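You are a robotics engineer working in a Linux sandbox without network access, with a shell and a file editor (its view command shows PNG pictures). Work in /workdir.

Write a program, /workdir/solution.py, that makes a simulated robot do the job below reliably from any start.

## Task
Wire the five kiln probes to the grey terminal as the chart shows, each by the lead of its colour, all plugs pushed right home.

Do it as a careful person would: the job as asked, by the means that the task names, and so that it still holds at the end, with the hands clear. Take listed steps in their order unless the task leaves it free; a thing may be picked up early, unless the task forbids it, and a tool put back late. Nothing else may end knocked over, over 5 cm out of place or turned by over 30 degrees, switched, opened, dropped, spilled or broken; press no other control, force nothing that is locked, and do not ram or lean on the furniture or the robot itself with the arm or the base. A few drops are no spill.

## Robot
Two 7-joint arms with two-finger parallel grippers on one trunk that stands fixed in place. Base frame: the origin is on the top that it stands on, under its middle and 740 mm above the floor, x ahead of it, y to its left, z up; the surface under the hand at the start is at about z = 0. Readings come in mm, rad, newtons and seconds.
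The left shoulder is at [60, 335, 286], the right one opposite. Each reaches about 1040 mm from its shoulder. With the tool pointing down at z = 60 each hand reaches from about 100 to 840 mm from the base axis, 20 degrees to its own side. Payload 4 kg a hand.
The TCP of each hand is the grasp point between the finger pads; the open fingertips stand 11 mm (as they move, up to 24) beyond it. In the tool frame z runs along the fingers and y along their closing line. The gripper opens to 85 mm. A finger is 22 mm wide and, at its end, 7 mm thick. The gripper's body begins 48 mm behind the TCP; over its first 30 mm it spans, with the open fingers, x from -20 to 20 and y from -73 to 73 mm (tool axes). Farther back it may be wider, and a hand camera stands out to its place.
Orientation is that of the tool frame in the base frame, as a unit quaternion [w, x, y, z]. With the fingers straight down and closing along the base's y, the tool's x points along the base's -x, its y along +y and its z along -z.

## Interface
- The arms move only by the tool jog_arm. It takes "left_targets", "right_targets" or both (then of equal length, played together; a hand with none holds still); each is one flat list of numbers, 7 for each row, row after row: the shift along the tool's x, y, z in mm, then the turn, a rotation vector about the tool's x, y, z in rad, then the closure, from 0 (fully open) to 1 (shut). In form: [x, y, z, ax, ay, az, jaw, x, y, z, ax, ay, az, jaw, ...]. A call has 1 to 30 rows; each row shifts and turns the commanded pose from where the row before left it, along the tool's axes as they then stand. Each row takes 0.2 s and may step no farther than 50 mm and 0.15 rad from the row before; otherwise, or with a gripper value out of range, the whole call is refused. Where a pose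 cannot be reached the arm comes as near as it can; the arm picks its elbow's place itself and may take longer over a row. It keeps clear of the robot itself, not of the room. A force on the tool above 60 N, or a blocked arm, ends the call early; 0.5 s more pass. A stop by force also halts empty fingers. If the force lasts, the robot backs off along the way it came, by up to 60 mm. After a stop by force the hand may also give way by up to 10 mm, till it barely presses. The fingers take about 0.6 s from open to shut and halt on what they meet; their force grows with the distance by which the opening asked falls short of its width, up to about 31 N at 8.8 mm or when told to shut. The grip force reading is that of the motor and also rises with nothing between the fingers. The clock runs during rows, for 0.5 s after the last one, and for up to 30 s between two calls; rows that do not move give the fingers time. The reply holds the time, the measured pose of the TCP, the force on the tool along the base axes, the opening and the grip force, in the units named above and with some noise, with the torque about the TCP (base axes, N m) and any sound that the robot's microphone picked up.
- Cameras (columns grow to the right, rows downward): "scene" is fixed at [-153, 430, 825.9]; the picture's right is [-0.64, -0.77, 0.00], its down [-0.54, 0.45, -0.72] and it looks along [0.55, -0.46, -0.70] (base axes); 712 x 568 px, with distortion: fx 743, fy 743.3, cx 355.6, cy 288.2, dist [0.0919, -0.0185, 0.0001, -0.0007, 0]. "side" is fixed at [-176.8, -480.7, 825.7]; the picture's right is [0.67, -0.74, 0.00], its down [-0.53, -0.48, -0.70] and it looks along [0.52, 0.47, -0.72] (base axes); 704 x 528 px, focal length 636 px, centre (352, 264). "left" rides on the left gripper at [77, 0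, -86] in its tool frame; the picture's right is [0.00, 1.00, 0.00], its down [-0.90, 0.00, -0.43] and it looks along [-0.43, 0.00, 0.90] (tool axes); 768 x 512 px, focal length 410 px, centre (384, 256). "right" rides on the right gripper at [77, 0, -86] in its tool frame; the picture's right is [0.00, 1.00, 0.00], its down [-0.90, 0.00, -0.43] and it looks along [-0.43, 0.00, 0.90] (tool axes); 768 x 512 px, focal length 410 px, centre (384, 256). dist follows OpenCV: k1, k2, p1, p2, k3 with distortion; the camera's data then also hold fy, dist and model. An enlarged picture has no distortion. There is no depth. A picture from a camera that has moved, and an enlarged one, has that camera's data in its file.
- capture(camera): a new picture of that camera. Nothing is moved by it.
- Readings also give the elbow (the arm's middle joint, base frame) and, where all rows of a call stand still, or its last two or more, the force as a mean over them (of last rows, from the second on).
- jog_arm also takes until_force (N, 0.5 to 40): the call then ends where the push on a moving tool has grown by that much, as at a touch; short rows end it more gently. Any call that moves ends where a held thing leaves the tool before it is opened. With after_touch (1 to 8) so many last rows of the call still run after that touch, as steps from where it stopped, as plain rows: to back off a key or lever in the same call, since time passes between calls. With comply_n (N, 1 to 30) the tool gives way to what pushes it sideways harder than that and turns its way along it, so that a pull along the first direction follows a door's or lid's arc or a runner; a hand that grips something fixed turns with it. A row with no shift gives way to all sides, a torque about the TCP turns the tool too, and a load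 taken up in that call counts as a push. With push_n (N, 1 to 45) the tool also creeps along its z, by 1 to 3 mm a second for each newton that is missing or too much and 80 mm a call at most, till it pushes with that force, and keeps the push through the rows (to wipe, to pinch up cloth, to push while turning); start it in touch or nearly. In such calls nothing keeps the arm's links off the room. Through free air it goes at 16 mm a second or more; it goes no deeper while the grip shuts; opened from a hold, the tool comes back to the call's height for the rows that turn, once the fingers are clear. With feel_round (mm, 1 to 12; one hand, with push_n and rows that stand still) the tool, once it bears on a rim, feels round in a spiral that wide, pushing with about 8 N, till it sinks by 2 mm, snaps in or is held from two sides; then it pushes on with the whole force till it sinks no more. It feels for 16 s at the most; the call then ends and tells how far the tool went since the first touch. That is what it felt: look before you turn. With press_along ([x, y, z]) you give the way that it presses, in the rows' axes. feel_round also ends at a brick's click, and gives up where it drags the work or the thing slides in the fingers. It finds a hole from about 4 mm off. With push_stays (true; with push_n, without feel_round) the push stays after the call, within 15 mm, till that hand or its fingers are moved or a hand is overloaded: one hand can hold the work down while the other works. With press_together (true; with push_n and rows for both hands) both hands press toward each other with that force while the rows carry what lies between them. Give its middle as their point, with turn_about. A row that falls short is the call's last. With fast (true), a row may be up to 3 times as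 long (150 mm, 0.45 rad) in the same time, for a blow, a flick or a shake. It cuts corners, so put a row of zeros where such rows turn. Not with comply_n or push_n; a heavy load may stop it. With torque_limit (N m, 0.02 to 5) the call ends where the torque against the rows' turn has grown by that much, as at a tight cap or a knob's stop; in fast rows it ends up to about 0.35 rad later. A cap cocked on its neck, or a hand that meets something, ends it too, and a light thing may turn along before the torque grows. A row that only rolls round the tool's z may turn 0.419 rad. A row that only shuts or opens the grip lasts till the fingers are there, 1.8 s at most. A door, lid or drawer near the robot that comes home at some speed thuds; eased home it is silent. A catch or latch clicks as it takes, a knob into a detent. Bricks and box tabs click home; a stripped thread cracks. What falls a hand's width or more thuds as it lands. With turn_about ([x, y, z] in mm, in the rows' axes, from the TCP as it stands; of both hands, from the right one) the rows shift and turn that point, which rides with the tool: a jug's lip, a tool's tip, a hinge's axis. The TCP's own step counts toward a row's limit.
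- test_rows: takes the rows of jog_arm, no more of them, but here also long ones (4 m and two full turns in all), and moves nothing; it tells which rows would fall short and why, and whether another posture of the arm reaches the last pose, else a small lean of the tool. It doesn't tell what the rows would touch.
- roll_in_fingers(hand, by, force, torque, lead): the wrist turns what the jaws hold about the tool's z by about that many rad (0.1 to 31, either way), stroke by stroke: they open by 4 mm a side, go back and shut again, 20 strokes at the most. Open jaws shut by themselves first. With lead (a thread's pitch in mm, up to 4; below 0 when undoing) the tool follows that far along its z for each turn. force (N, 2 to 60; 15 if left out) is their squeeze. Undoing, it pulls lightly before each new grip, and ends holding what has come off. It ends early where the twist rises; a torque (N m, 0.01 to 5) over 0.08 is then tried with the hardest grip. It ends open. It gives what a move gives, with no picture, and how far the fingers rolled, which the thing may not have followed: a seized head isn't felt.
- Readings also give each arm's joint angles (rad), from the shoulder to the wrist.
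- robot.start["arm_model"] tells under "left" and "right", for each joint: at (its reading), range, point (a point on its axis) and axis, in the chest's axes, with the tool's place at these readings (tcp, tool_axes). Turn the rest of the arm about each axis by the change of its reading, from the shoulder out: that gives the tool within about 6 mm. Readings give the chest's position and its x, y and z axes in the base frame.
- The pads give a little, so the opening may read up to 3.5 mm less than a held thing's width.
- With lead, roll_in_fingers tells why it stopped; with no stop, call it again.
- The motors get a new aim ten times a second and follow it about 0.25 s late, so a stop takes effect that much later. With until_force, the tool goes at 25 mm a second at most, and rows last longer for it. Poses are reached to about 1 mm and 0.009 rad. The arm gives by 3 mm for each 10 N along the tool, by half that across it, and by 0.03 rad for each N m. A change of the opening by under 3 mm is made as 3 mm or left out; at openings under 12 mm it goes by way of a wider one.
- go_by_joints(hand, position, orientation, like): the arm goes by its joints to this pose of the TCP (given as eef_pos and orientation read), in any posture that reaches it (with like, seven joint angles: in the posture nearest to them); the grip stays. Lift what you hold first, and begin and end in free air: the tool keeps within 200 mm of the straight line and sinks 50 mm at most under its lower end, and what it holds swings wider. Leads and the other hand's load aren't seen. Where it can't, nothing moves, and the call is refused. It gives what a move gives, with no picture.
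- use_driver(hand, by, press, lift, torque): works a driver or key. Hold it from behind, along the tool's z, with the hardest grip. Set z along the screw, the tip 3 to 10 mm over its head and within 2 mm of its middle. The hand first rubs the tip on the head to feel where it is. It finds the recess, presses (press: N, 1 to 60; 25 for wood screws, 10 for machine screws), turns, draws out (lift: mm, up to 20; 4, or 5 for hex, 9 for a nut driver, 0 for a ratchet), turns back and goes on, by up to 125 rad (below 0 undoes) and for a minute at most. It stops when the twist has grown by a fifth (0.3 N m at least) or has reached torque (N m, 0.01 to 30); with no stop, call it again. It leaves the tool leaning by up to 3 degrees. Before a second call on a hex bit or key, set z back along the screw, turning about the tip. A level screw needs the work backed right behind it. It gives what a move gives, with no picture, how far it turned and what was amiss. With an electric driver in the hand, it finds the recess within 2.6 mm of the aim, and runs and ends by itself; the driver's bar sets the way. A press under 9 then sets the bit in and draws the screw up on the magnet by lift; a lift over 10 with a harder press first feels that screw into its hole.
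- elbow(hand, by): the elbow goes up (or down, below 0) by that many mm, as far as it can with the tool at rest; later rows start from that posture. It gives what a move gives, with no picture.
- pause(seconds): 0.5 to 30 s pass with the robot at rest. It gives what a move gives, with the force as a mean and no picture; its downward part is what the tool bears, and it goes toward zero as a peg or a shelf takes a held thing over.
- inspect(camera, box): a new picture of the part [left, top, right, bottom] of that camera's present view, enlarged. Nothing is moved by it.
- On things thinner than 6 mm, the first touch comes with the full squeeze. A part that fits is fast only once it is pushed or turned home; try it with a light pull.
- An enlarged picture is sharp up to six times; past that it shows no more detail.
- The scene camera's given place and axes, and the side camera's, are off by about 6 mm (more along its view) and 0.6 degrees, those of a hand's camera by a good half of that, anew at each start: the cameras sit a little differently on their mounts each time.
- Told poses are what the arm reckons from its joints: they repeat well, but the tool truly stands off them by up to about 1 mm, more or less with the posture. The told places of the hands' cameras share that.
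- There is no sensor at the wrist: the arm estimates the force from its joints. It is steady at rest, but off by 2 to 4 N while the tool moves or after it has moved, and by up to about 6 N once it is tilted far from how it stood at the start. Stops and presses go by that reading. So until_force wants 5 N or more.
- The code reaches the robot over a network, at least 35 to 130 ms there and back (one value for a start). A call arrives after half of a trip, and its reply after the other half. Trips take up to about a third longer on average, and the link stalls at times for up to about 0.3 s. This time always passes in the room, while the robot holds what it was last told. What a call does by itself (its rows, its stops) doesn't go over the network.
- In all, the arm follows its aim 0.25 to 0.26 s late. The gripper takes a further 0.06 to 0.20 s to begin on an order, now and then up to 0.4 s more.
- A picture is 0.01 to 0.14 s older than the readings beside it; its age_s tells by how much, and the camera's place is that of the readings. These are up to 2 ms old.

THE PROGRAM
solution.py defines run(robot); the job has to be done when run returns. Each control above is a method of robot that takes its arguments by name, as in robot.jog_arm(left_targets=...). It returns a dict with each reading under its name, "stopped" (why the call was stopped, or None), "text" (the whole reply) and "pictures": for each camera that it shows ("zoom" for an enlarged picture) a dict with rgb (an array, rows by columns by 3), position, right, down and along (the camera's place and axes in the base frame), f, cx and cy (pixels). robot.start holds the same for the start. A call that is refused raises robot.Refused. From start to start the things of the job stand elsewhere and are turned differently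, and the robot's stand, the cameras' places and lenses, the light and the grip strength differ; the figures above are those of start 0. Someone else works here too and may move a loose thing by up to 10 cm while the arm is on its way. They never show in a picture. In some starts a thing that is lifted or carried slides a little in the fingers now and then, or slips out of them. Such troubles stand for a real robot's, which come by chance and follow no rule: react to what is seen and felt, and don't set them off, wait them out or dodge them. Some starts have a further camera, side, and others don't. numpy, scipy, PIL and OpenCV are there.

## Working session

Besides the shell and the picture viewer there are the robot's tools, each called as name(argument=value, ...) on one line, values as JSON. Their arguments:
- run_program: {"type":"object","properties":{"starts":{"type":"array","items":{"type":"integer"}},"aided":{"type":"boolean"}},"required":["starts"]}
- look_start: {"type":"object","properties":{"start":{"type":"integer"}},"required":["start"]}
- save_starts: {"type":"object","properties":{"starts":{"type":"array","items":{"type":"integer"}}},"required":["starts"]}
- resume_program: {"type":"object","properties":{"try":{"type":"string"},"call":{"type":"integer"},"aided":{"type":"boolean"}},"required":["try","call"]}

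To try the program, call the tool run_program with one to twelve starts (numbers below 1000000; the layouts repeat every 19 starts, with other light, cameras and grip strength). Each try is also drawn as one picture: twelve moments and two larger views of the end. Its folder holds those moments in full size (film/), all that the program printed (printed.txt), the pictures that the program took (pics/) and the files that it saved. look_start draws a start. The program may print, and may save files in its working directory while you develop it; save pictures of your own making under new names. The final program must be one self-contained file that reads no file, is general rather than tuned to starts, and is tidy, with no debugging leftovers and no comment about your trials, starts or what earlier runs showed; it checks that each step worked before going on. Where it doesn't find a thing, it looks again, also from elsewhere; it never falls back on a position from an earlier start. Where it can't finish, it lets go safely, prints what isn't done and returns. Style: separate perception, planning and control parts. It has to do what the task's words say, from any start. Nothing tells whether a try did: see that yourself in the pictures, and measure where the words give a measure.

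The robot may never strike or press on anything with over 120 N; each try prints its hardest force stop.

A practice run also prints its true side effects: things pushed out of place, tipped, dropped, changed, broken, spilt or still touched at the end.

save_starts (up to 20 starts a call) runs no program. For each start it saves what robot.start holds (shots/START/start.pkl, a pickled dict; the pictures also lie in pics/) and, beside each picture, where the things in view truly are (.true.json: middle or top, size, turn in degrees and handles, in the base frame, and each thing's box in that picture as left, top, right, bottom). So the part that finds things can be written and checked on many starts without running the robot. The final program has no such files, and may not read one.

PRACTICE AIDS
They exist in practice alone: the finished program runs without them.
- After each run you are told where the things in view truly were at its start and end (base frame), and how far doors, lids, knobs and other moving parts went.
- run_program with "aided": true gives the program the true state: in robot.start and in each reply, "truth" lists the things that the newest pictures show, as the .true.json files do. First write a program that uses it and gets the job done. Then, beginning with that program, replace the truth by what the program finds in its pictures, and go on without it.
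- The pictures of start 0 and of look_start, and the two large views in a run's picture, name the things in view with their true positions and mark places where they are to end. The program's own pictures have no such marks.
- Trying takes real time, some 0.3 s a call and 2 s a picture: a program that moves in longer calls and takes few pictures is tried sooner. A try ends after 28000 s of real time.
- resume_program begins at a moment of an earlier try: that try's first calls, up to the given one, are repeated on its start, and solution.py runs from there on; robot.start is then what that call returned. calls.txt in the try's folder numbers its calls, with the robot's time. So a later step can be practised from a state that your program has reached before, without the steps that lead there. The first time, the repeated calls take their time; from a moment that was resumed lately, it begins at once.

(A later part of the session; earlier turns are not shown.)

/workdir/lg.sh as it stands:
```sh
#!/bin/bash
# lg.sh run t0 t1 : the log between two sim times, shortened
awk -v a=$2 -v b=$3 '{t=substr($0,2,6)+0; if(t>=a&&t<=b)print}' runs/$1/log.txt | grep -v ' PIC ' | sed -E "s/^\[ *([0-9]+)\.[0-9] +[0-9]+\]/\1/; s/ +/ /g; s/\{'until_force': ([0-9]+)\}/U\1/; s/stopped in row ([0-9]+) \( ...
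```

run_program(starts=[19,22,23,21,32,27], aided=true)

```text
start 19: the program ran to its end; ended at 1486 s after 695 calls; force stops 0; side effects: none; picture: runs/016_start19/film.png
truly, at the start (base frame, mm): red lead middle [337.0, -18.0, 3.0]; red plug middle [334.0, 242.0, 7.0], turned 1.0 degrees; red plug middle [339.0, -278.0, 7.0], turned -180.0 degrees; yellow lead middle [165.0, -3.0, 3.0]; yellow plug middle [143.0, 256.0, 7.0], turned -176.0 degrees; yellow plug middle [188.0, -262.0, 7.0], turned 5.0 degrees; green lead middle [295.0, -13.0, 3.0]; green plug middle [288.0, 247.0, 7.0], turned -179.0 degrees; green plug middle [302.0, -273.0, 7.0], turned 2.0 degrees; black lead middle [417.0, -31.0, 3.0]; black plug middle [425.0, 229.0, 7.0], turned 178.0 degrees; black plug middle [412.0, -291.0, 7.0], turned -1.0 degrees; blue lead middle [267.0, -135.0, 3.0]; blue plug middle [242.0, 123.0, 7.0], turned 6.0 degrees; blue plug middle [291.0, -394.0, 7.0], turned -175.0 degrees; wiring chart middle [715.0, -57.0, 133.0], turned -90.0 degrees
truly, at the end (base frame, mm): red lead middle [380.0, 169.0, 25.0]; red plug middle [455.0, 350.0, 50.0], turned 91.0 degrees; red plug middle [455.0, 50.0, 50.0], turned 90.0 degrees; yellow lead middle [357.0, 105.0, 25.0]; yellow plug middle [455.0, 0.0, 50.0], turned 90.0 degrees; yellow plug middle [455.0, 275.0, 50.0], turned 92.0 degrees; green lead middle [370.0, 71.0, 32.0]; green plug middle [455.0, 200.0, 50.0], turned -87.0 degrees; green plug middle [455.0, 100.0, 50.0], turned 90.0 degrees; black lead middle [374.0, -109.0, 35.0]; black plug middle [455.0, -100.0, 50.0], turned 91.0 degrees; black plug middle [455.0, -215.0, 50.0], turned 87.0 degrees; blue lead middle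 [349.0, -155.0, 23.0]; blue plug middle [455.0, -50.0, 50.0], turned -90.0 degrees; blue plug middle [455.0, -320.0, 50.0], turned -92.0 degrees; wiring chart middle [715.0, -57.0, 133.0], turned -90.0 degrees
The red plug needs another try: test refusal.
The black plug needs another try: it slipped out of the fingers.
The black plug needs another try: test refusal.
The blue plug needs another try: test refusal.
The black plug needs another try: test refusal.
The red plug needs another try: test refusal.
The blue plug needs another try: it slipped out of the fingers.
The blue plug needs another try: test refusal.
The green plug needs another try: test refusal.
The green plug needs another try: it sits badly in the fingers.
The green plug needs another try: test refusal.
The yellow plug needs another try: test refusal.
The yellow plug needs another try: test refusal.
The black plug needs another try: the fingers missed it.
All five probes are wired.

start 22: the program ran to its end; ended at 1668 s after 682 calls; force stops 0; side effects: none; picture: runs/016_start22/film.png
truly, at the start (base frame, mm): red lead middle [288.0, -48.0, 3.0]; red plug middle [279.0, 211.0, 7.0], turned 2.0 degrees; red plug middle [295.0, -308.0, 7.0], turned -179.0 degrees; yellow lead middle [146.0, 50.0, 3.0]; yellow plug middle [142.0, 309.0, 7.0], turned -180.0 degrees; yellow plug middle [150.0, -211.0, 7.0], turned 1.0 degrees; green lead middle [246.0, 30.0, 3.0]; green plug middle [246.0, 290.0, 7.0], turned 179.0 degrees; green plug middle [246.0, -230.0, 7.0], turned 0.0 degrees; black lead middle [340.0, 119.0, 3.0]; black plug middle [355.0, 379.0, 7.0], turned 177.0 degrees; black plug middle [328.0, -140.0, 7.0], turned -2.0 degrees; blue lead middle [196.0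, 111.0, 3.0]; blue plug middle [183.0, 370.0, 7.0], turned 3.0 degrees; blue plug middle [208.0, -149.0, 7.0], turned -178.0 degrees; wiring chart middle [646.0, 4.0, 133.0], turned -93.0 degrees
truly, at the end (base frame, mm): red lead middle [363.0, 253.0, 31.0]; red plug middle [405.0, 400.0, 50.0], turned 94.0 degrees; red plug middle [405.0, 100.0, 50.0], turned -90.0 degrees; yellow lead middle [297.0, 206.0, 29.0]; yellow plug middle [405.0, 325.0, 50.0], turned 90.0 degrees; yellow plug middle [405.0, 50.0, 50.0], turned 96.0 degrees; green lead middle [299.0, 226.0, 23.0]; green plug middle [405.0, 250.0, 50.0], turned 90.0 degrees; green plug middle [405.0, 150.0, 50.0], turned -90.0 degrees; black lead middle [294.0, -49.0, 37.0]; black plug middle [405.0, -50.0, 50.0], turned 89.0 degrees; black plug middle [405.0, -165.0, 50.0], turned -91.0 degrees; blue lead middle [307.0, -90.0, 37.0]; blue plug middle [405.0, 0.0, 50.0], turned 88.0 degrees; blue plug middle [405.0, -270.0, 50.0], turned 89.0 degrees; wiring chart middle [646.0, 4.0, 133.0], turned -93.0 degrees
The black plug needs another try: test refusal.
The black plug needs another try: test refusal.
The red plug needs another try: test refusal.
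The blue plug needs another try: test refusal.
The blue plug needs another try: test refusal.
The red plug needs another try: test refusal.
The green plug needs another try: it sits badly in the fingers.
The green plug needs another try: test refusal.
The yellow plug needs another try: test refusal.
The yellow plug needs another try: it slipped out of the fingers.
The yellow plug needs another try: test refusal.
The green plug needs another try: the hand was held back.
The green plug needs another try: test refusal.
All five probes are wired.

start 23: the program ran to its end; ended at 2678 s after 1391 calls; force stops 0; side effects: none; picture: runs/016_start23/film.png
truly, at the start (base frame, mm): red lead middle [339.0, -65.0, 3.0]; red plug middle [336.0, 195.0, 7.0], turned 1.0 degrees; red plug middle [340.0, -325.0, 7.0], turned 180.0 degrees; yellow lead middle [173.0, -54.0, 3.0]; yellow plug middle [182.0, 205.0, 7.0], turned 178.0 degrees; yellow plug middle [165.0, -314.0, 7.0], turned -1.0 degrees; green lead middle [380.0, -144.0, 3.0]; green plug middle [432.0, 97.0, 7.0], turned 146.0 degrees; green plug middle [416.0, -398.0, 7.0], turned 10.0 degrees; black lead middle [406.0, -31.0, 3.0]; black plug middle [411.0, 227.0, 7.0], turned 178.0 degrees; black plug middle [444.0, -281.0, 7.0], turned 23.0 degrees; blue lead middle [227.0, -151.0, 3.0]; blue plug middle [187.0, 106.0, 7.0], turned 9.0 degrees; blue plug middle [266.0, -408.0, 7.0], turned -172.0 degrees; wiring chart middle [714.0, -145.0, 133.0], turned -90.0 degrees
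truly, at the end (base frame, mm): red lead middle [390.0, 81.0, 31.0]; red plug middle [455.0, 250.0, 50.0], turned -90.0 degrees; red plug middle [455.0, -50.0, 50.0], turned -90.0 degrees; yellow lead middle [341.0, 26.0, 29.0]; yellow plug middle [455.0, 175.0, 50.0], turned -92.0 degrees; yellow plug middle [454.0, -100.0, 50.0], turned -90.0 degrees; green lead middle [381.0, -17.0, 35.0]; green plug middle [420.0, -89.0, 8.0], turned 174.0 degrees; green plug middle [454.0, 100.0, 50.0], turned -90.0 degrees; black lead middle [369.0, -194.0, 32.0]; black plug middle [455.0, -200.0, 50.0], turned 89.0 degrees; black plug middle [455.0, -315.0, 50.0], turned -91.0 degrees; blue lead middle [355.0, -249.0, 24.0]; blue plug middle [455.0, -150.0, 50.0], turned -90.0 degrees; blue plug middle [455.0, -420.0, 50.0], turned -90.0 degrees; wiring chart middle [714.0, -145.0, 133.0], turned -90.0 degrees
The red plug needs another try: test refusal.
The black plug needs another try: test refusal.
The green plug needs another try: test refusal.
The red plug needs another try: test refusal.
The green plug needs another try: test refusal.
The blue plug needs another try: test refusal.
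The green plug needs another try: the fingers missed it.
The blue plug needs another try: test refusal.
The black plug needs another try: test refusal.
The red plug needs another try: it slipped out of the fingers.
The yellow plug needs another try: test refusal.
The green plug needs another try: the fingers missed it.
The green plug needs another try: the fingers missed it.
The green plug needs another try: the fingers missed it.
The green plug needs another try: the fingers missed it.
The green plug needs another try: the fingers missed it.
The green plug needs another try: the fingers missed it.
The yellow plug needs another try: test refusal.
The green plug needs another try: the fingers missed it.
The green plug needs another try: the hand was held back.
The green plug needs another try: the fingers missed it.
The green plug needs another try: the fingers missed it.
The green plug needs another try: the fingers missed it.
The green plug needs another try: the fingers missed it.
The green plug needs another try: the fingers missed it.
The green plug needs another try: the fingers missed it.
The green plug needs another try: the fingers missed it.
The green plug needs another try: the fingers missed it.
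The green plug needs another try: the fingers missed it.
The green plug needs another try: the fingers missed it.
The green plug needs another try: the fingers missed it.
The green plug needs another try: the fingers missed it.
Not done: the green lead isn't in at the terminal.

start 21: the program ran to its end; ended at 3112 s after 1358 calls; force stops 1, the hardest at 60 N; side effects: none; picture: runs/016_start21/film.png
truly, at the start (base frame, mm): red lead middle [415.0, -15.0, 4.0]; red plug middle [400.0, 243.0, 7.0], turned 179.0 degrees; red plug middle [418.0, -274.0, 7.0], turned 2.0 degrees; yellow lead middle [348.0, 202.0, 3.0]; yellow plug middle [305.0, 458.0, 7.0], turned -170.0 degrees; yellow plug middle [410.0, -50.0, 8.0], turned 12.0 degrees; green lead middle [296.0, 74.0, 3.0]; green plug middle [291.0, 335.0, 7.0], turned -179.0 degrees; green plug middle [301.0, -185.0, 7.0], turned 2.0 degrees; black lead middle [401.0, 103.0, 3.0]; black plug middle [426.0, 360.0, 7.0], turned 174.0 degrees; black plug middle [373.0, -154.0, 7.0], turned -3.0 degrees; blue lead middle [238.0, 56.0, 3.0]; blue plug middle [256.0, 315.0, 7.0], turned -4.0 degrees; blue plug middle [218.0, -204.0, 7.0], turned 175.0 degrees; wiring chart middle [714.0, 55.0, 133.0], turned -90.0 degrees
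truly, at the end (base frame, mm): red lead middle [392.0, 246.0, 49.0]; red plug middle [454.0, 150.0, 50.0], turned -89.0 degrees; red plug middle [455.0, 450.0, 50.0], turned -89.0 degrees; yellow lead middle [357.0, 94.0, 44.0]; yellow plug middle [455.0, 100.0, 50.0], turned -90.0 degrees; yellow plug middle [312.0, 185.0, 8.0], turned -176.0 degrees; green lead middle [400.0, 162.0, 30.0]; green plug middle [455.0, 300.0, 50.0], turned 91.0 degrees; green plug middle [455.0, 200.0, 50.0], turned 90.0 degrees; black lead middle [387.0, 26.0, 43.0]; black plug middle [455.0, 0.0, 50.0], turned 89.0 degrees; black plug middle [455.0, -115.0, 50.0], turned 89.0 degrees; blue lead middle [385.0, -27.0, 42.0]; blue plug middle [455.0, 50.0, 50.0], turned -91.0 degrees; blue plug middle [455.0, -220.0, 50.0], turned 89.0 degrees; wiring chart middle [714.0, 55.0, 133.0], turned -90.0 degrees
The black plug needs another try: test refusal.
The red plug needs another try: test refusal.
The yellow plug needs another try: test refusal.
The red plug needs another try: test refusal.
The black plug needs another try: test refusal.
The green plug needs another try: test refusal.
The yellow plug needs another try: test refusal.
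The green plug needs another try: test refusal.
The green plug needs another try: it sits badly in the fingers.
The green plug needs another try: the fingers missed it.
The green plug needs another try: the arm didn't get there.
The green plug needs another try: the arm didn't get there.
The blue plug needs another try: test refusal.
The red plug needs another try: the hand was held back.
The yellow plug needs another try: it slipped out of the fingers.
The blue plug needs another try: test refusal.
The red plug needs another try: the hand was held back.
The yellow plug needs another try: the fingers missed it.
The yellow plug needs another try: the fingers missed it.
The yellow plug needs another try: there is no free place within reach.
The red plug needs another try: it sits badly in the fingers.
The red plug needs another try: there is no free place within reach.
The blue plug needs another try: the fingers missed it.
The blue plug needs another try: the hand was held back.
The blue plug needs another try: it slipped out of the fingers.
The yellow plug needs another try: it slipped out of the fingers.
The yellow plug needs another try: the hand was held back.
The yellow plug needs another try: the hand was held back.
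The yellow plug needs another try: the hand was held back.
The yellow plug needs another try: it slipped out of the fingers.
The yellow plug needs another try: the hand was held back.
The yellow plug needs another try: it slipped out of the fingers.
The yellow plug needs another try: the hand was held back.
The yellow plug needs another try: the fingers missed it.
The yellow plug needs another try: the hand was held back.
Not done: the yellow lead isn't in at the probe.

start 32: the program ran to its end; ended at 2993 s after 1450 calls; force stops 5, the hardest at 76 N; side effects: none; picture: runs/016_start32/film.png
truly, at the start (base frame, mm): red lead middle [298.0, -134.0, 4.0]; red plug middle [311.0, 116.0, 7.0], turned -17.0 degrees; red plug middle [313.0, -388.0, 7.0], turned 177.0 degrees; yellow lead middle [124.0, 6.0, 3.0]; yellow plug middle [136.0, 266.0, 7.0], turned 177.0 degrees; yellow plug middle [112.0, -254.0, 7.0], turned -2.0 degrees; green lead middle [255.0, -166.0, 3.0]; green plug middle [251.0, 94.0, 7.0], turned -180.0 degrees; green plug middle [260.0, -426.0, 7.0], turned 1.0 degrees; black lead middle [316.0, -4.0, 3.0]; black plug middle [328.0, 250.0, 7.0], turned 1.0 degrees; black plug middle [234.0, -246.0, 8.0], turned 155.0 degrees; blue lead middle [198.0, -130.0, 3.0]; blue plug middle [183.0, 129.0, 7.0], turned 4.0 degrees; blue plug middle [212.0, -390.0, 7.0], turned -177.0 degrees; wiring chart middle [646.0, -120.0, 133.0], turned -89.0 degrees
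truly, at the end (base frame, mm): red lead middle [332.0, 110.0, 37.0]; red plug middle [405.0, 300.0, 50.0], turned -89.0 degrees; red plug middle [405.0, 0.0, 50.0], turned -89.0 degrees; yellow lead middle [287.0, 96.0, 33.0]; yellow plug middle [405.0, 225.0, 50.0], turned -90.0 degrees; yellow plug middle [405.0, -50.0, 50.0], turned 90.0 degrees; green lead middle [373.0, 19.0, 72.0]; green plug middle [470.0, -94.0, 96.0], turned -93.0 degrees; green plug middle [404.0, 150.0, 50.0], turned 90.0 degrees; black lead middle [355.0, -127.0, 80.0]; black plug middle [405.0, -150.0, 50.0], turned -90.0 degrees; black plug middle [405.0, -265.0, 50.0], turned 89.0 degrees; blue lead middle [351.0, -181.0, 44.0]; blue plug middle [405.0, -100.0, 50.0], turned -91.0 degrees; blue plug middle [405.0, -370.0, 50.0], turned 89.0 degrees; wiring chart middle [646.0, -120.0, 133.0], turned -89.0 degrees
The black plug needs another try: test refusal.
The red plug needs another try: test refusal.
The red plug needs another try: test refusal.
The green plug needs another try: test refusal.
The red plug needs another try: it slipped out of the fingers.
The blue plug needs another try: test refusal.
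The red plug needs another try: there is no free place within reach.
The red plug needs another try: the fingers missed it.
The blue plug needs another try: test refusal.
The blue plug needs another try: it sits badly in the fingers.
The blue plug needs another try: it sits badly in the fingers.
The black plug needs another try: it slipped out of the fingers.
The black plug needs another try: the fingers missed it.
The green plug needs another try: it sits badly in the fingers.
The green plug needs another try: test refusal.
The green plug needs another try: it slipped out of the fingers.
The green plug needs another try: the fingers missed it.
The green plug needs another try: the fingers missed it.
The green plug needs another try: it sits badly in the fingers.
The green plug needs another try: it sits badly in the fingers.
The green plug needs another try: it slipped out of the fingers.
The green plug needs another try: it slipped out of the fingers.
The green plug needs another try: the fingers missed it.
The black plug needs another try: the arm didn't get there.
The green plug needs another try: it slipped out of the fingers.
The green plug needs another try: it slipped out of the fingers.
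The green plug couldn't be pressed in: it slipped out of the fingers.
The black plug needs another try: test refusal.
The yellow plug needs another try: it slipped out of the fingers.
The yellow plug needs another try: it slipped out of the fingers.
The yellow plug needs another try: test refusal.
The yellow plug needs another try: test refusal.
The green plug needs another try: the hand was held back.
Not done: the green lead isn't in at the terminal.

start 27: the program ran to its end; ended at 1820 s after 907 calls; force stops 0; side effects: none; picture: runs/016_start27/film.png
truly, at the start (base frame, mm): red lead middle [332.0, -181.0, 3.0]; red plug middle [324.0, 79.0, 7.0], turned 2.0 degrees; red plug middle [338.0, -441.0, 7.0], turned -179.0 degrees; yellow lead middle [192.0, -89.0, 3.0]; yellow plug middle [169.0, 170.0, 7.0], turned -175.0 degrees; yellow plug middle [217.0, -348.0, 7.0], turned 6.0 degrees; green lead middle [307.0, -40.0, 3.0]; green plug middle [315.0, 220.0, 7.0], turned 178.0 degrees; green plug middle [301.0, -299.0, 7.0], turned -1.0 degrees; black lead middle [374.0, 50.0, 3.0]; black plug middle [345.0, 309.0, 7.0], turned -174.0 degrees; black plug middle [404.0, -208.0, 7.0], turned 7.0 degrees; blue lead middle [256.0, 16.0, 3.0]; blue plug middle [274.0, 275.0, 7.0], turned -4.0 degrees; blue plug middle [236.0, -243.0, 7.0], turned 175.0 degrees; wiring chart middle [692.0, -119.0, 133.0], turned -88.0 degrees
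truly, at the end (base frame, mm): red lead middle [407.0, 144.0, 47.0]; red plug middle [455.0, 299.0, 50.0], turned 88.0 degrees; red plug middle [455.0, 0.0, 50.0], turned 89.0 degrees; yellow lead middle [381.0, 80.0, 24.0]; yellow plug middle [455.0, 225.0, 50.0], turned -89.0 degrees; yellow plug middle [455.0, -50.0, 50.0], turned -91.0 degrees; green lead middle [380.0, 48.0, 24.0]; green plug middle [455.0, 150.0, 50.0], turned 88.0 degrees; green plug middle [455.0, 50.0, 50.0], turned 90.0 degrees; black lead middle [394.0, -156.0, 50.0]; black plug middle [455.0, -150.0, 50.0], turned 90.0 degrees; black plug middle [455.0, -265.0, 50.0], turned -90.0 degrees; blue lead middle [335.0, -224.0, 22.0]; blue plug middle [455.0, -100.0, 50.0], turned 90.0 degrees; blue plug middle [455.0, -370.0, 50.0], turned 92.0 degrees; wiring chart middle [692.0, -119.0, 133.0], turned -88.0 degrees
The black plug needs another try: test refusal.
The red plug needs another try: test refusal.
The black plug needs another try: test refusal.
The red plug needs another try: it sits badly in the fingers.
The green plug needs another try: test refusal.
The green plug needs another try: test refusal.
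The red plug needs another try: test refusal.
The blue plug needs another try: test refusal.
The yellow plug needs another try: test refusal.
The yellow plug needs another try: it slipped out of the fingers.
The yellow plug needs another try: test refusal.
The yellow plug needs another try: it slipped out of the fingers.
The yellow plug needs another try: the fingers missed it.
The blue plug needs another try: test refusal.
The green plug needs another try: it didn't snap home.
The red plug needs another try: it didn't snap home.
The red plug needs another try: it slipped out of the fingers.
The red plug needs another try: the fingers missed it.
All five probes are wired.
```

```bash
cd /workdir; for r in 016_start23; do grep -E "STEP|PRINT" runs/$r/log.txt | sed 's/| seen.*//; s/needs another try//; s/turn.*aside [-0-9]*//' | cut -c1-120 | awk '{printf "%d %s\n", (/STEP/? n++ : n-1), $0}' | head -75; done; python3 steps.py 016_start23 6 29
```

```text
0 [  34.6    36] STEP left black ends at [411. 235.] yaw 90  -> None cost -0.06 risk 0.00 p011 
1 [  54.0    73] STEP left red barrel at [337. 203.] yaw 90  -> [461. 253.] cost -1.26 risk 0.00 p014 
1 [  68.2   101] PRINT The red plug : test refusal.
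2 [  91.3   142] STEP right green ends at [ 416. -404.] yaw -80  -> None cost -0.04 risk 0.00 p018 
3 [ 111.7   167] STEP left green ends at [424.  63.] yaw 80  -> None cost 0.64 risk 0.00 p021 
4 [ 134.7   193] STEP right black ends at [ 437. -278.] yaw -90  -> None cost 0.67 risk 0.00 p024 
5 [ 156.3   219] STEP right black barrel at [ 336. -284.] yaw -105  -> [ 459. -315.] cost -1.38 risk 0.00 p027 
5 [ 171.9   238] PRINT The black plug : test refusal.
6 [ 195.0   286] STEP right green barrel at [ 338. -445.] yaw -94  -> [459.   3.] cost -0.56 risk 0.00 p031 
6 [ 209.8   307] PRINT The green plug : test refusal.
7 [ 231.0   349] STEP right red barrel at [ 311. -175.] yaw -131  -> [459. -47.] cost 1.19 risk 0.00 p035 
7 [ 247.7   370] PRINT The red plug : test refusal.
8 [ 269.6   412] STEP left green barrel at [257.  64.] yaw 76  -> [460. 102.] cost 1.73 risk 0.31 p039 
8 [ 284.2   448] PRINT The green plug : test refusal.
9 [ 305.1   495] STEP right blue ends at [ 267. -412.] yaw -82  -> None cost 2.58 risk 0.00 p043 
10 [ 326.1   525] STEP right blue barrel at [ 341. -449.] yaw -90  -> [ 459. -420.] cost -1.42 risk 0.00 p046 
10 [ 340.4   547] PRINT The blue plug : test refusal.
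11 [ 362.8   607] STEP right blue barrel at [ 371. -345.] yaw 3  -> [ 459. -420.] cost -0.09 risk 0.00 p050 
12 [ 386.7   660] STEP right green neck at [228.  36.] yaw 116  -> None cost 4.58 risk 0.14 p054 
12 [ 396.6   679] PRINT The green plug : the fingers missed it.
13 [ 401.4   688] STEP left blue ends at [210.   9.] yaw 113  -> None cost 4.79 risk 4.00 p057 
14 [ 414.0   709] STEP right blue cable at [238. -63.] yaw -65  -> None cost 5.63 risk 0.15 p064 
15 [ 443.4   774] STEP left blue barrel at [193. -10.] yaw 116  -> [ 460. -148.] cost -0.96 risk 0.06 p067 
15 [ 470.0   813] PRINT The blue plug : test refusal.
16 [ 491.5   848] STEP left blue barrel at [ 251. -111.] yaw 44  -> [ 460. -148.] cost 0.36 risk 0.00 p071 
17 [ 537.8   918] STEP right black barrel at [ 430. -305.] yaw -16  -> [ 459. -315.] cost -0.35 risk 0.00 p075 
18 [ 577.3   970] STEP left black barrel at [253. 112.] yaw 101  -> [ 460. -199.] cost 1.86 risk 3.05 p079 
18 [ 606.8  1052] PRINT The black plug : test refusal.
19 [ 639.9  1137] STEP right black barrel at [ 248. -139.] yaw -47  -> [ 460. -199.] cost -0.20 risk 0.13 p083 
20 [ 693.2  1265] STEP right red ends at [ 320. -283.] yaw -75  -> None cost 2.27 risk 0.00 p087 
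21 [ 731.1  1370] STEP right red barrel at [ 346. -251.] yaw -64  -> [459. -47.] cost 0.56 risk 0.00 p090 
21 [ 768.2  1465] PRINT The red plug : it slipped out of the fingers.
22 [ 805.3  1508] STEP right red neck at [432. -54.] yaw 6  -> None cost 1.04 risk 0.00 p096 
23 [ 845.9  1641] STEP right green barrel at [ 374. -152.] yaw -65  -> [459.   3.] cost 0.85 risk 0.24 p099 
24 [ 853.0  1653] STEP left red barrel at [234.  68.] yaw 68  -> [461. 253.] cost 2.37 risk 0.00 p102 
25 [ 904.0  1763] STEP left red barrel at [316.  31.] yaw 38  -> [459. -50.] cost 2.97 risk 0.00 p106 
26 [ 947.3  1839] STEP right green ends at [ 376. -141.] yaw -113  -> None cost 2.19 risk 0.00 p110 
27 [ 953.2  1845] STEP left yellow ends at [179. 213.] yaw 90  -> None cost 2.82 risk 0.00 p113 
28 [ 994.8  1898] STEP right green ends at [ 376. -140.] yaw -113  -> None cost 2.64 risk 0.00 p116 
29 [1002.3  1912] STEP right yellow ends at [ 164. -277.] yaw -78  -> None cost 3.78 risk 0.00 p119 
30 [1045.1  1993] STEP left green ends at [ 376. -140.] yaw -113  -> None cost 2.90 risk 0.23 p122 
31 [1057.0  2009] STEP left yellow barrel at [327. 219.] yaw 4  -> [460. 178.] cost 3.94 risk 0.00 p125 
31 [1077.2  2046] PRINT The yellow plug : test refusal.
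32 [1109.0  2094] STEP right green ends at [ 376. -141.] yaw -112  -> None cost 3.09 risk 0.00 p129 
33 [1116.5  2105] STEP left green barrel at [196. -32.] yaw -180  -> [460. 102.] cost 4.06 risk 0.00 p132 
34 [1169.0  2186] STEP right green ends at [ 364. -132.] yaw -120  -> None cost -1.66 risk 0.00 p136 
34 [1180.1  2216] PRINT The green plug : the fingers missed it.
35 [1195.1  2238] STEP right green cable at [360. -98.] yaw -55  -> None cost 5.88 risk 0.00 p139 
36 [1233.7  2327] STEP left green cable at [331. -90.] yaw 145  -> None cost 6.29 risk 0.00 p142 
36 [1245.7  2343] PRINT The green plug : the fingers missed it.
37 [1262.5  2365] STEP right green cable at [ 355. -109.] yaw -40  -> None cost 6.36 risk 0.00 p145 
38 [1301.2  2448] STEP right green cable at [ 356. -109.] yaw -40  -> None cost 6.88 risk 0.07 p148 
39 [1340.2  2499] STEP right green cable at [ 355. -109.] yaw -40  -> None cost 7.31 risk 0.00 p151 
40 [1381.9  2581] STEP right green cable at [ 357. -109.] yaw -40  -> None cost 7.77 risk 0.02 p154 
41 [1388.0  2588] STEP right green cable at [ 357. -109.] yaw -40  -> None cost 8.23 risk 0.03 p157 
42 [1395.4  2596] STEP left green cable at [338. -35.] yaw 80  -> None cost 8.24 risk 0.00 p160 
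43 [1435.2  2671] STEP right green cable at [ 363. -108.] yaw -35  -> None cost 8.62 risk 0.00 p163 
44 [1441.1  2680] STEP left green cable at [334. -54.] yaw 95  -> None cost 8.68 risk 0.00 p166 
44 [1456.0  2703] PRINT The green plug : the fingers missed it.
45 [1480.3  2719] STEP right green cable at [ 362. -103.] yaw -40  -> None cost 9.11 risk 0.00 p169 
46 [1487.0  2730] STEP right green cable at [ 363. -103.] yaw -40  -> None cost 9.55 risk 0.00 p172 
47 [1525.6  2827] STEP right green cable at [360. -73.] yaw -50  -> None cost 10.11 risk 0.03 p175 
47 [1536.4  2849] PRINT The green plug : the fingers missed it.
48 [1552.0  2875] STEP left green cable at [343. -50.] yaw 125  -> None cost 10.65 risk 0.00 p178 
48 [1564.0  2897] PRINT The green plug : the fingers missed it.
49 [1581.4  2920] STEP right green cable at [359. -75.] yaw -55  -> None cost 12.07 risk 0.00 p181 
49 [1591.9  2938] PRINT The green plug : the fingers missed it.
50 [1615.0  2966] STEP right yellow barrel at [ 248. -129.] yaw -5  -> [459. -96.] cost 12.35 risk 0.00 p184 
50 [1638.1  3004] PRINT The yellow plug : test refusal.
51 [1668.6  3035] STEP right yellow ends at [ 256. -101.] yaw -12  -> None cost 12.12 risk 0.00 p188 
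52 [1708.2  3075] STEP left green cable at [343. -51.] yaw 125  -> None cost 12.63 risk 0.00 p191 
52 [1719.2  3089] PRINT The green plug : the fingers missed it.
53 [1735.7  3104] STEP right yellow ends at [266. -41.] yaw 4  -> None cost 12.75 risk 0.00 p194 
54 [1777.0  3142] STEP left yellow ends at [255. 141.] yaw -21  -> None cost 13.44 risk 0.00 p197 
55 [1813.9  3183] STEP right yellow barrel at [267.  17.] yaw 6  -> [459. -96.] cost 13.85 risk 0.00 p200 
90 steps
```

View /workdir/view/a.png

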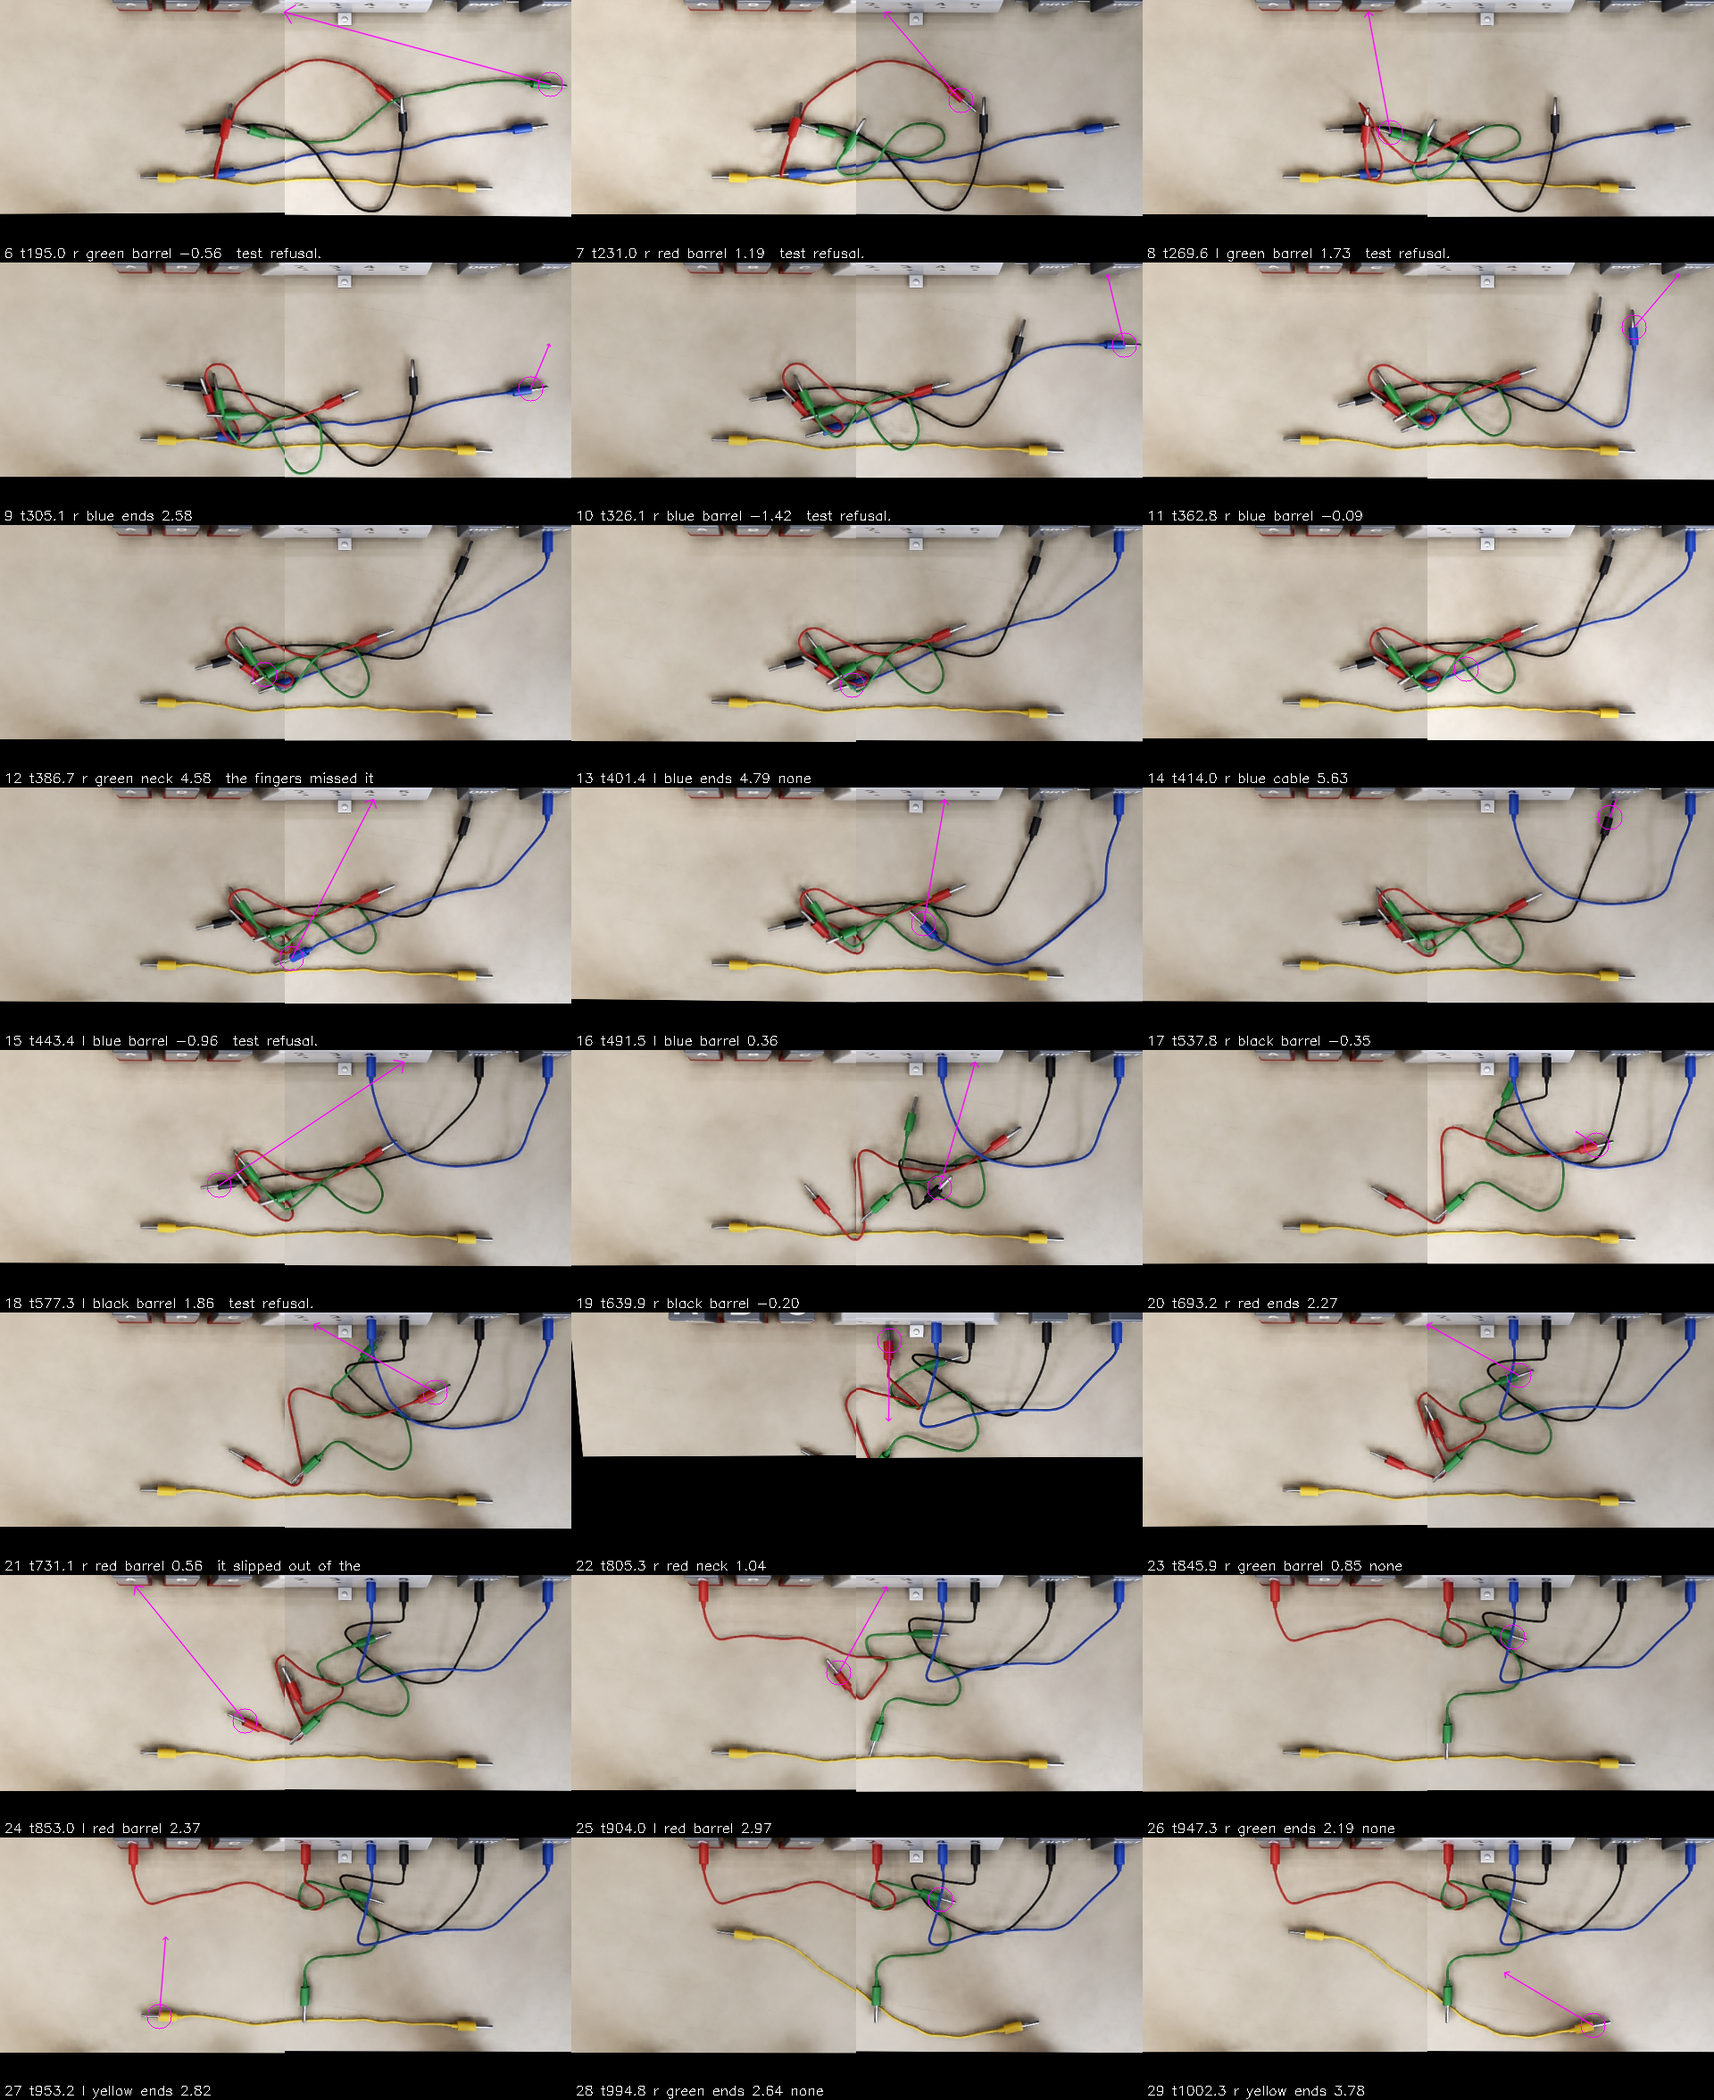

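```bash
cd /workdir && python3 steps.py 016_start23 33 47; W=200 ./lg.sh 016_start23 1168 1340 | sed 's/ q \[[^]]*\]//' | grep -vE "jog . [0-9]+  \[[45][0-9][0-9]|PIC" | cut -c1-170 | head -50
```

```text
90 steps
1169 #568 jog l 1 [418.9, 199.4, 380.4] yaw -0.2 pitch -21.6 F [-0.5, 0.2, 0.5] op 85.0 0.1 
1169 #568 jog r 1 [419.4, -199.3, 380.1] yaw 0.0 pitch -21.8 F [0.4, -0.3, 1.1] op 85.0 0.0 
1169 STEP right green ends at [ 364. -132.] yaw -120 turn 90 pitch 0 aside 0 -> None cost -1.66 risk 0.00 p136 
1172 #572 jog l 8 [498.8, 461.3, 379.1] yaw 57.5 pitch -0.1 F [-0.6, 1.4, 0.8] op 85.0 0.1 
1172 #572 jog r 8 [371.0, -118.9, 131.0] yaw -30.1 pitch -0.4 F [0.8, 0.0, 0.0] op 85.0 0.1 
1172 CLOSE [ 368.45 -131.58] yaw -124 score 0.95 TRUE green plug [369.0, -125.0, 13.0] rel [ -2.1 -6.3 118. ] tilt 71
1174 #575 jog r 4 [376.5, -119.2, 47.7] yaw -33.7 pitch 0.3 F [-0.6, -2.4, 0.8] op 42.5 0.4 
1176 #576 jog r 5 U6 [377.9, -119.3, 34.1] yaw -33.7 pitch 0.3 F [2.1, 0.0, 2.1] op 42.5 0.5 STOP5 force 
1177 #577 jog r 1 [376.8, -119.0, 35.5] yaw -33.7 pitch 0.2 F [1.4, 0.0, 1.9] op 42.5 0.3 
1178 #578 jog r 1 [377.4, -119.7, 35.2] yaw -33.8 pitch 0.3 F [2.6, -2.8, 2.8] op 2.0 40.4 
1180 #579 jog r 1 [377.3, -119.7, 35.2] yaw -33.8 pitch 0.3 F [0.4, -1.5, 1.3] op 42.1 0.1 
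1180 PRINT The green plug needs another try: the fingers missed it.
1190 #580 jog r 30 U20 [376.3, -119.6, 290.8] yaw -33.8 pitch 0.3 F [0.8, -0.1, 0.5] op 42.1 0.1 
1193 #581 jog l 8 [419.8, 200.2, 379.9] yaw 0.4 pitch -22.3 F [-0.3, -0.7, 0.5] op 85.0 0.1 
1193 #581 jog r 8 [420.4, -199.7, 379.3] yaw -0.0 pitch -22.3 F [0.7, 0.0, -0.1] op 42.1 0.0 
1195 #582 jog l 1 [419.8, 200.1, 380.0] yaw 0.4 pitch -22.3 F [-0.2, -0.7, 0.5] op 85.0 0.1 
1195 #582 jog r 1 [420.4, -199.6, 379.2] yaw -0.0 pitch -22.3 F [0.6, -0.1, -0.1] op 85.0 0.1 
1195 STEP right green cable at [360. -98.] yaw -55 turn 0 pitch 0 aside 0 -> None cost 5.88 risk 0.00 p139 
1199 #586 jog l 8 [501.6, 457.6, 380.2] yaw 56.9 pitch 0.3 F [0.2, -1.0, -1.1] op 85.0 0.0 
1199 #586 jog r 8 [351.3, -86.9, 129.7] yaw -54.7 pitch 0.2 F [0.4, -1.2, 1.7] op 85.0 0.0 
1199 CLOSE [359.37 -77.82] yaw -60 score 1.00 TRUE green plug [410.0, -103.0, 8.0] rel [-46.6 38.4 121.9] tilt 90
1201 #588 jog r 4 [351.9, -65.2, 40.0] yaw -60.2 pitch 0.1 F [0.5, -0.5, 0.1] op 17.9 0.1 
1202 #589 jog r 5 U6 [351.6, -65.3, 24.2] yaw -60.1 pitch 0.1 F [-1.2, -1.9, 3.7] op 17.9 0.0 
1204 #590 jog r 1 [351.5, -65.2, 23.8] yaw -60.1 pitch 0.1 F [-1.4, -0.3, 3.9] op 2.7 37.8 
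1208 #591 jog r 5 U20 [352.5, -63.5, 128.4] yaw -60.3 pitch 0.1 F [2.4, 1.5, -2.2] op 2.7 38.1 
1211 #592 jog r 30 U6 [324.0, -61.3, 116.6] yaw -60.3 pitch 0.1 F [5.2, 3.2, -2.0] op 3.1 37.3 STOP7 force 
1212 #593 jog r 2 [346.4, -64.9, 126.9] yaw -60.3 pitch 0.1 F [2.2, 1.7, -2.2] op 2.7 37.9 
1217 #594 jog r 25 U6 [346.2, -65.8, 43.3] yaw -60.1 pitch 0.1 F [-0.8, -0.3, -0.5] op 2.7 38.2 STOP23 the force on the tool change 
1218 #595 jog r 1 [346.0, -66.0, 44.0] yaw -60.1 pitch 0.1 F [-0.5, 0.5, -0.7] op 2.7 37.9 
1219 #596 jog r 1 [346.0, -66.0, 43.9] yaw -60.1 pitch 0.1 F [-0.5, 0.5, -0.7] op 17.9 0.2 
1229 #597 jog r 30 U20 [346.9, -65.9, 290.5] yaw -60.1 pitch 0.0 F [0.1, -0.6, 0.2] op 17.9 0.0 
1232 #598 jog l 9 [419.0, 199.9, 379.9] yaw -0.0 pitch -22.1 F [-0.8, -0.6, 0.6] op 85.0 0.0 
1232 #598 jog r 9 [420.4, -199.4, 380.2] yaw -0.0 pitch -22.4 F [0.5, -0.8, 2.9] op 17.9 0.0 
1233 #599 jog l 1 [419.1, 200.1, 380.0] yaw 0.1 pitch -22.1 F [-0.7, -0.6, 0.6] op 85.0 0.0 
1233 #599 jog r 1 [420.5, -199.2, 380.0] yaw -0.0 pitch -22.4 F [0.4, -0.8, 3.1] op 84.6 0.0 
1233 STEP left green cable at [331. -90.] yaw 145 turn 0 pitch 0 aside 0 -> None cost 6.29 risk 0.00 p142 
1239 #603 jog l 19 [343.5, -100.0, 130.7] yaw 145.2 pitch -0.1 F [-1.1, 0.5, 0.6] op 85.0 0.0 
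1239 #603 jog r 19 [500.6, -459.9, 381.6] yaw -57.2 pitch 0.3 F [1.4, -1.8, 0.1] op 84.6 0.0 
1239 CLOSE [331.18 -61.91] yaw 125 score 0.87 TRUE green plug [413.0, -105.0, 8.0] rel [ 59.8 -36. 122.6] tilt 90
1241 #605 jog l 6 [340.5, -74.5, 41.3] yaw 124.8 pitch 0.1 F [0.7, -0.5, 0.6] op 17.9 0.1 
1243 #606 jog l 5 U6 [339.7, -74.3, 24.4] yaw 124.8 pitch 0.1 F [-0.9, 0.1, 0.7] op 17.9 0.0 STOP5 force 
1244 #607 jog l 1 [339.7, -74.2, 24.2] yaw 124.8 pitch 0.1 F [-1.2, -0.7, -0.7] op 0.0 34.7 
1245 #608 jog l 1 [339.6, -74.3, 24.4] yaw 124.8 pitch 0.1 F [-1.1, -0.3, -1.1] op 17.9 0.0 
1245 PRINT The green plug needs another try: the fingers missed it.
1257 #609 jog l 30 U20 [339.2, -74.4, 291.5] yaw 124.7 pitch -0.1 F [0.6, 0.9, 1.6] op 17.9 0.1 
1261 #610 jog l 17 [418.7, 200.7, 380.0] yaw 0.2 pitch -21.9 F [0.7, 0.3, -0.1] op 17.9 0.1 
1261 #610 jog r 17 [419.5, -199.8, 380.6] yaw -0.1 pitch -22.3 F [1.5, 0.1, 0.8] op 84.6 0.1 
1262 #611 jog l 1 [418.7, 200.5, 379.7] yaw 0.3 pitch -22.0 F [0.7, 0.2, -0.1] op 85.0 0.2 
1262 #611 jog r 1 [419.5, -199.8, 380.6] yaw -0.1 pitch -22.3 F [1.5, 0.0, 0.8] op 84.6 0.0 
1262 STEP right green cable at [ 355. -109.] yaw -40 turn 0 pitch 0 aside 0 -> None cost 6.36 risk 0.00 p145 
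```

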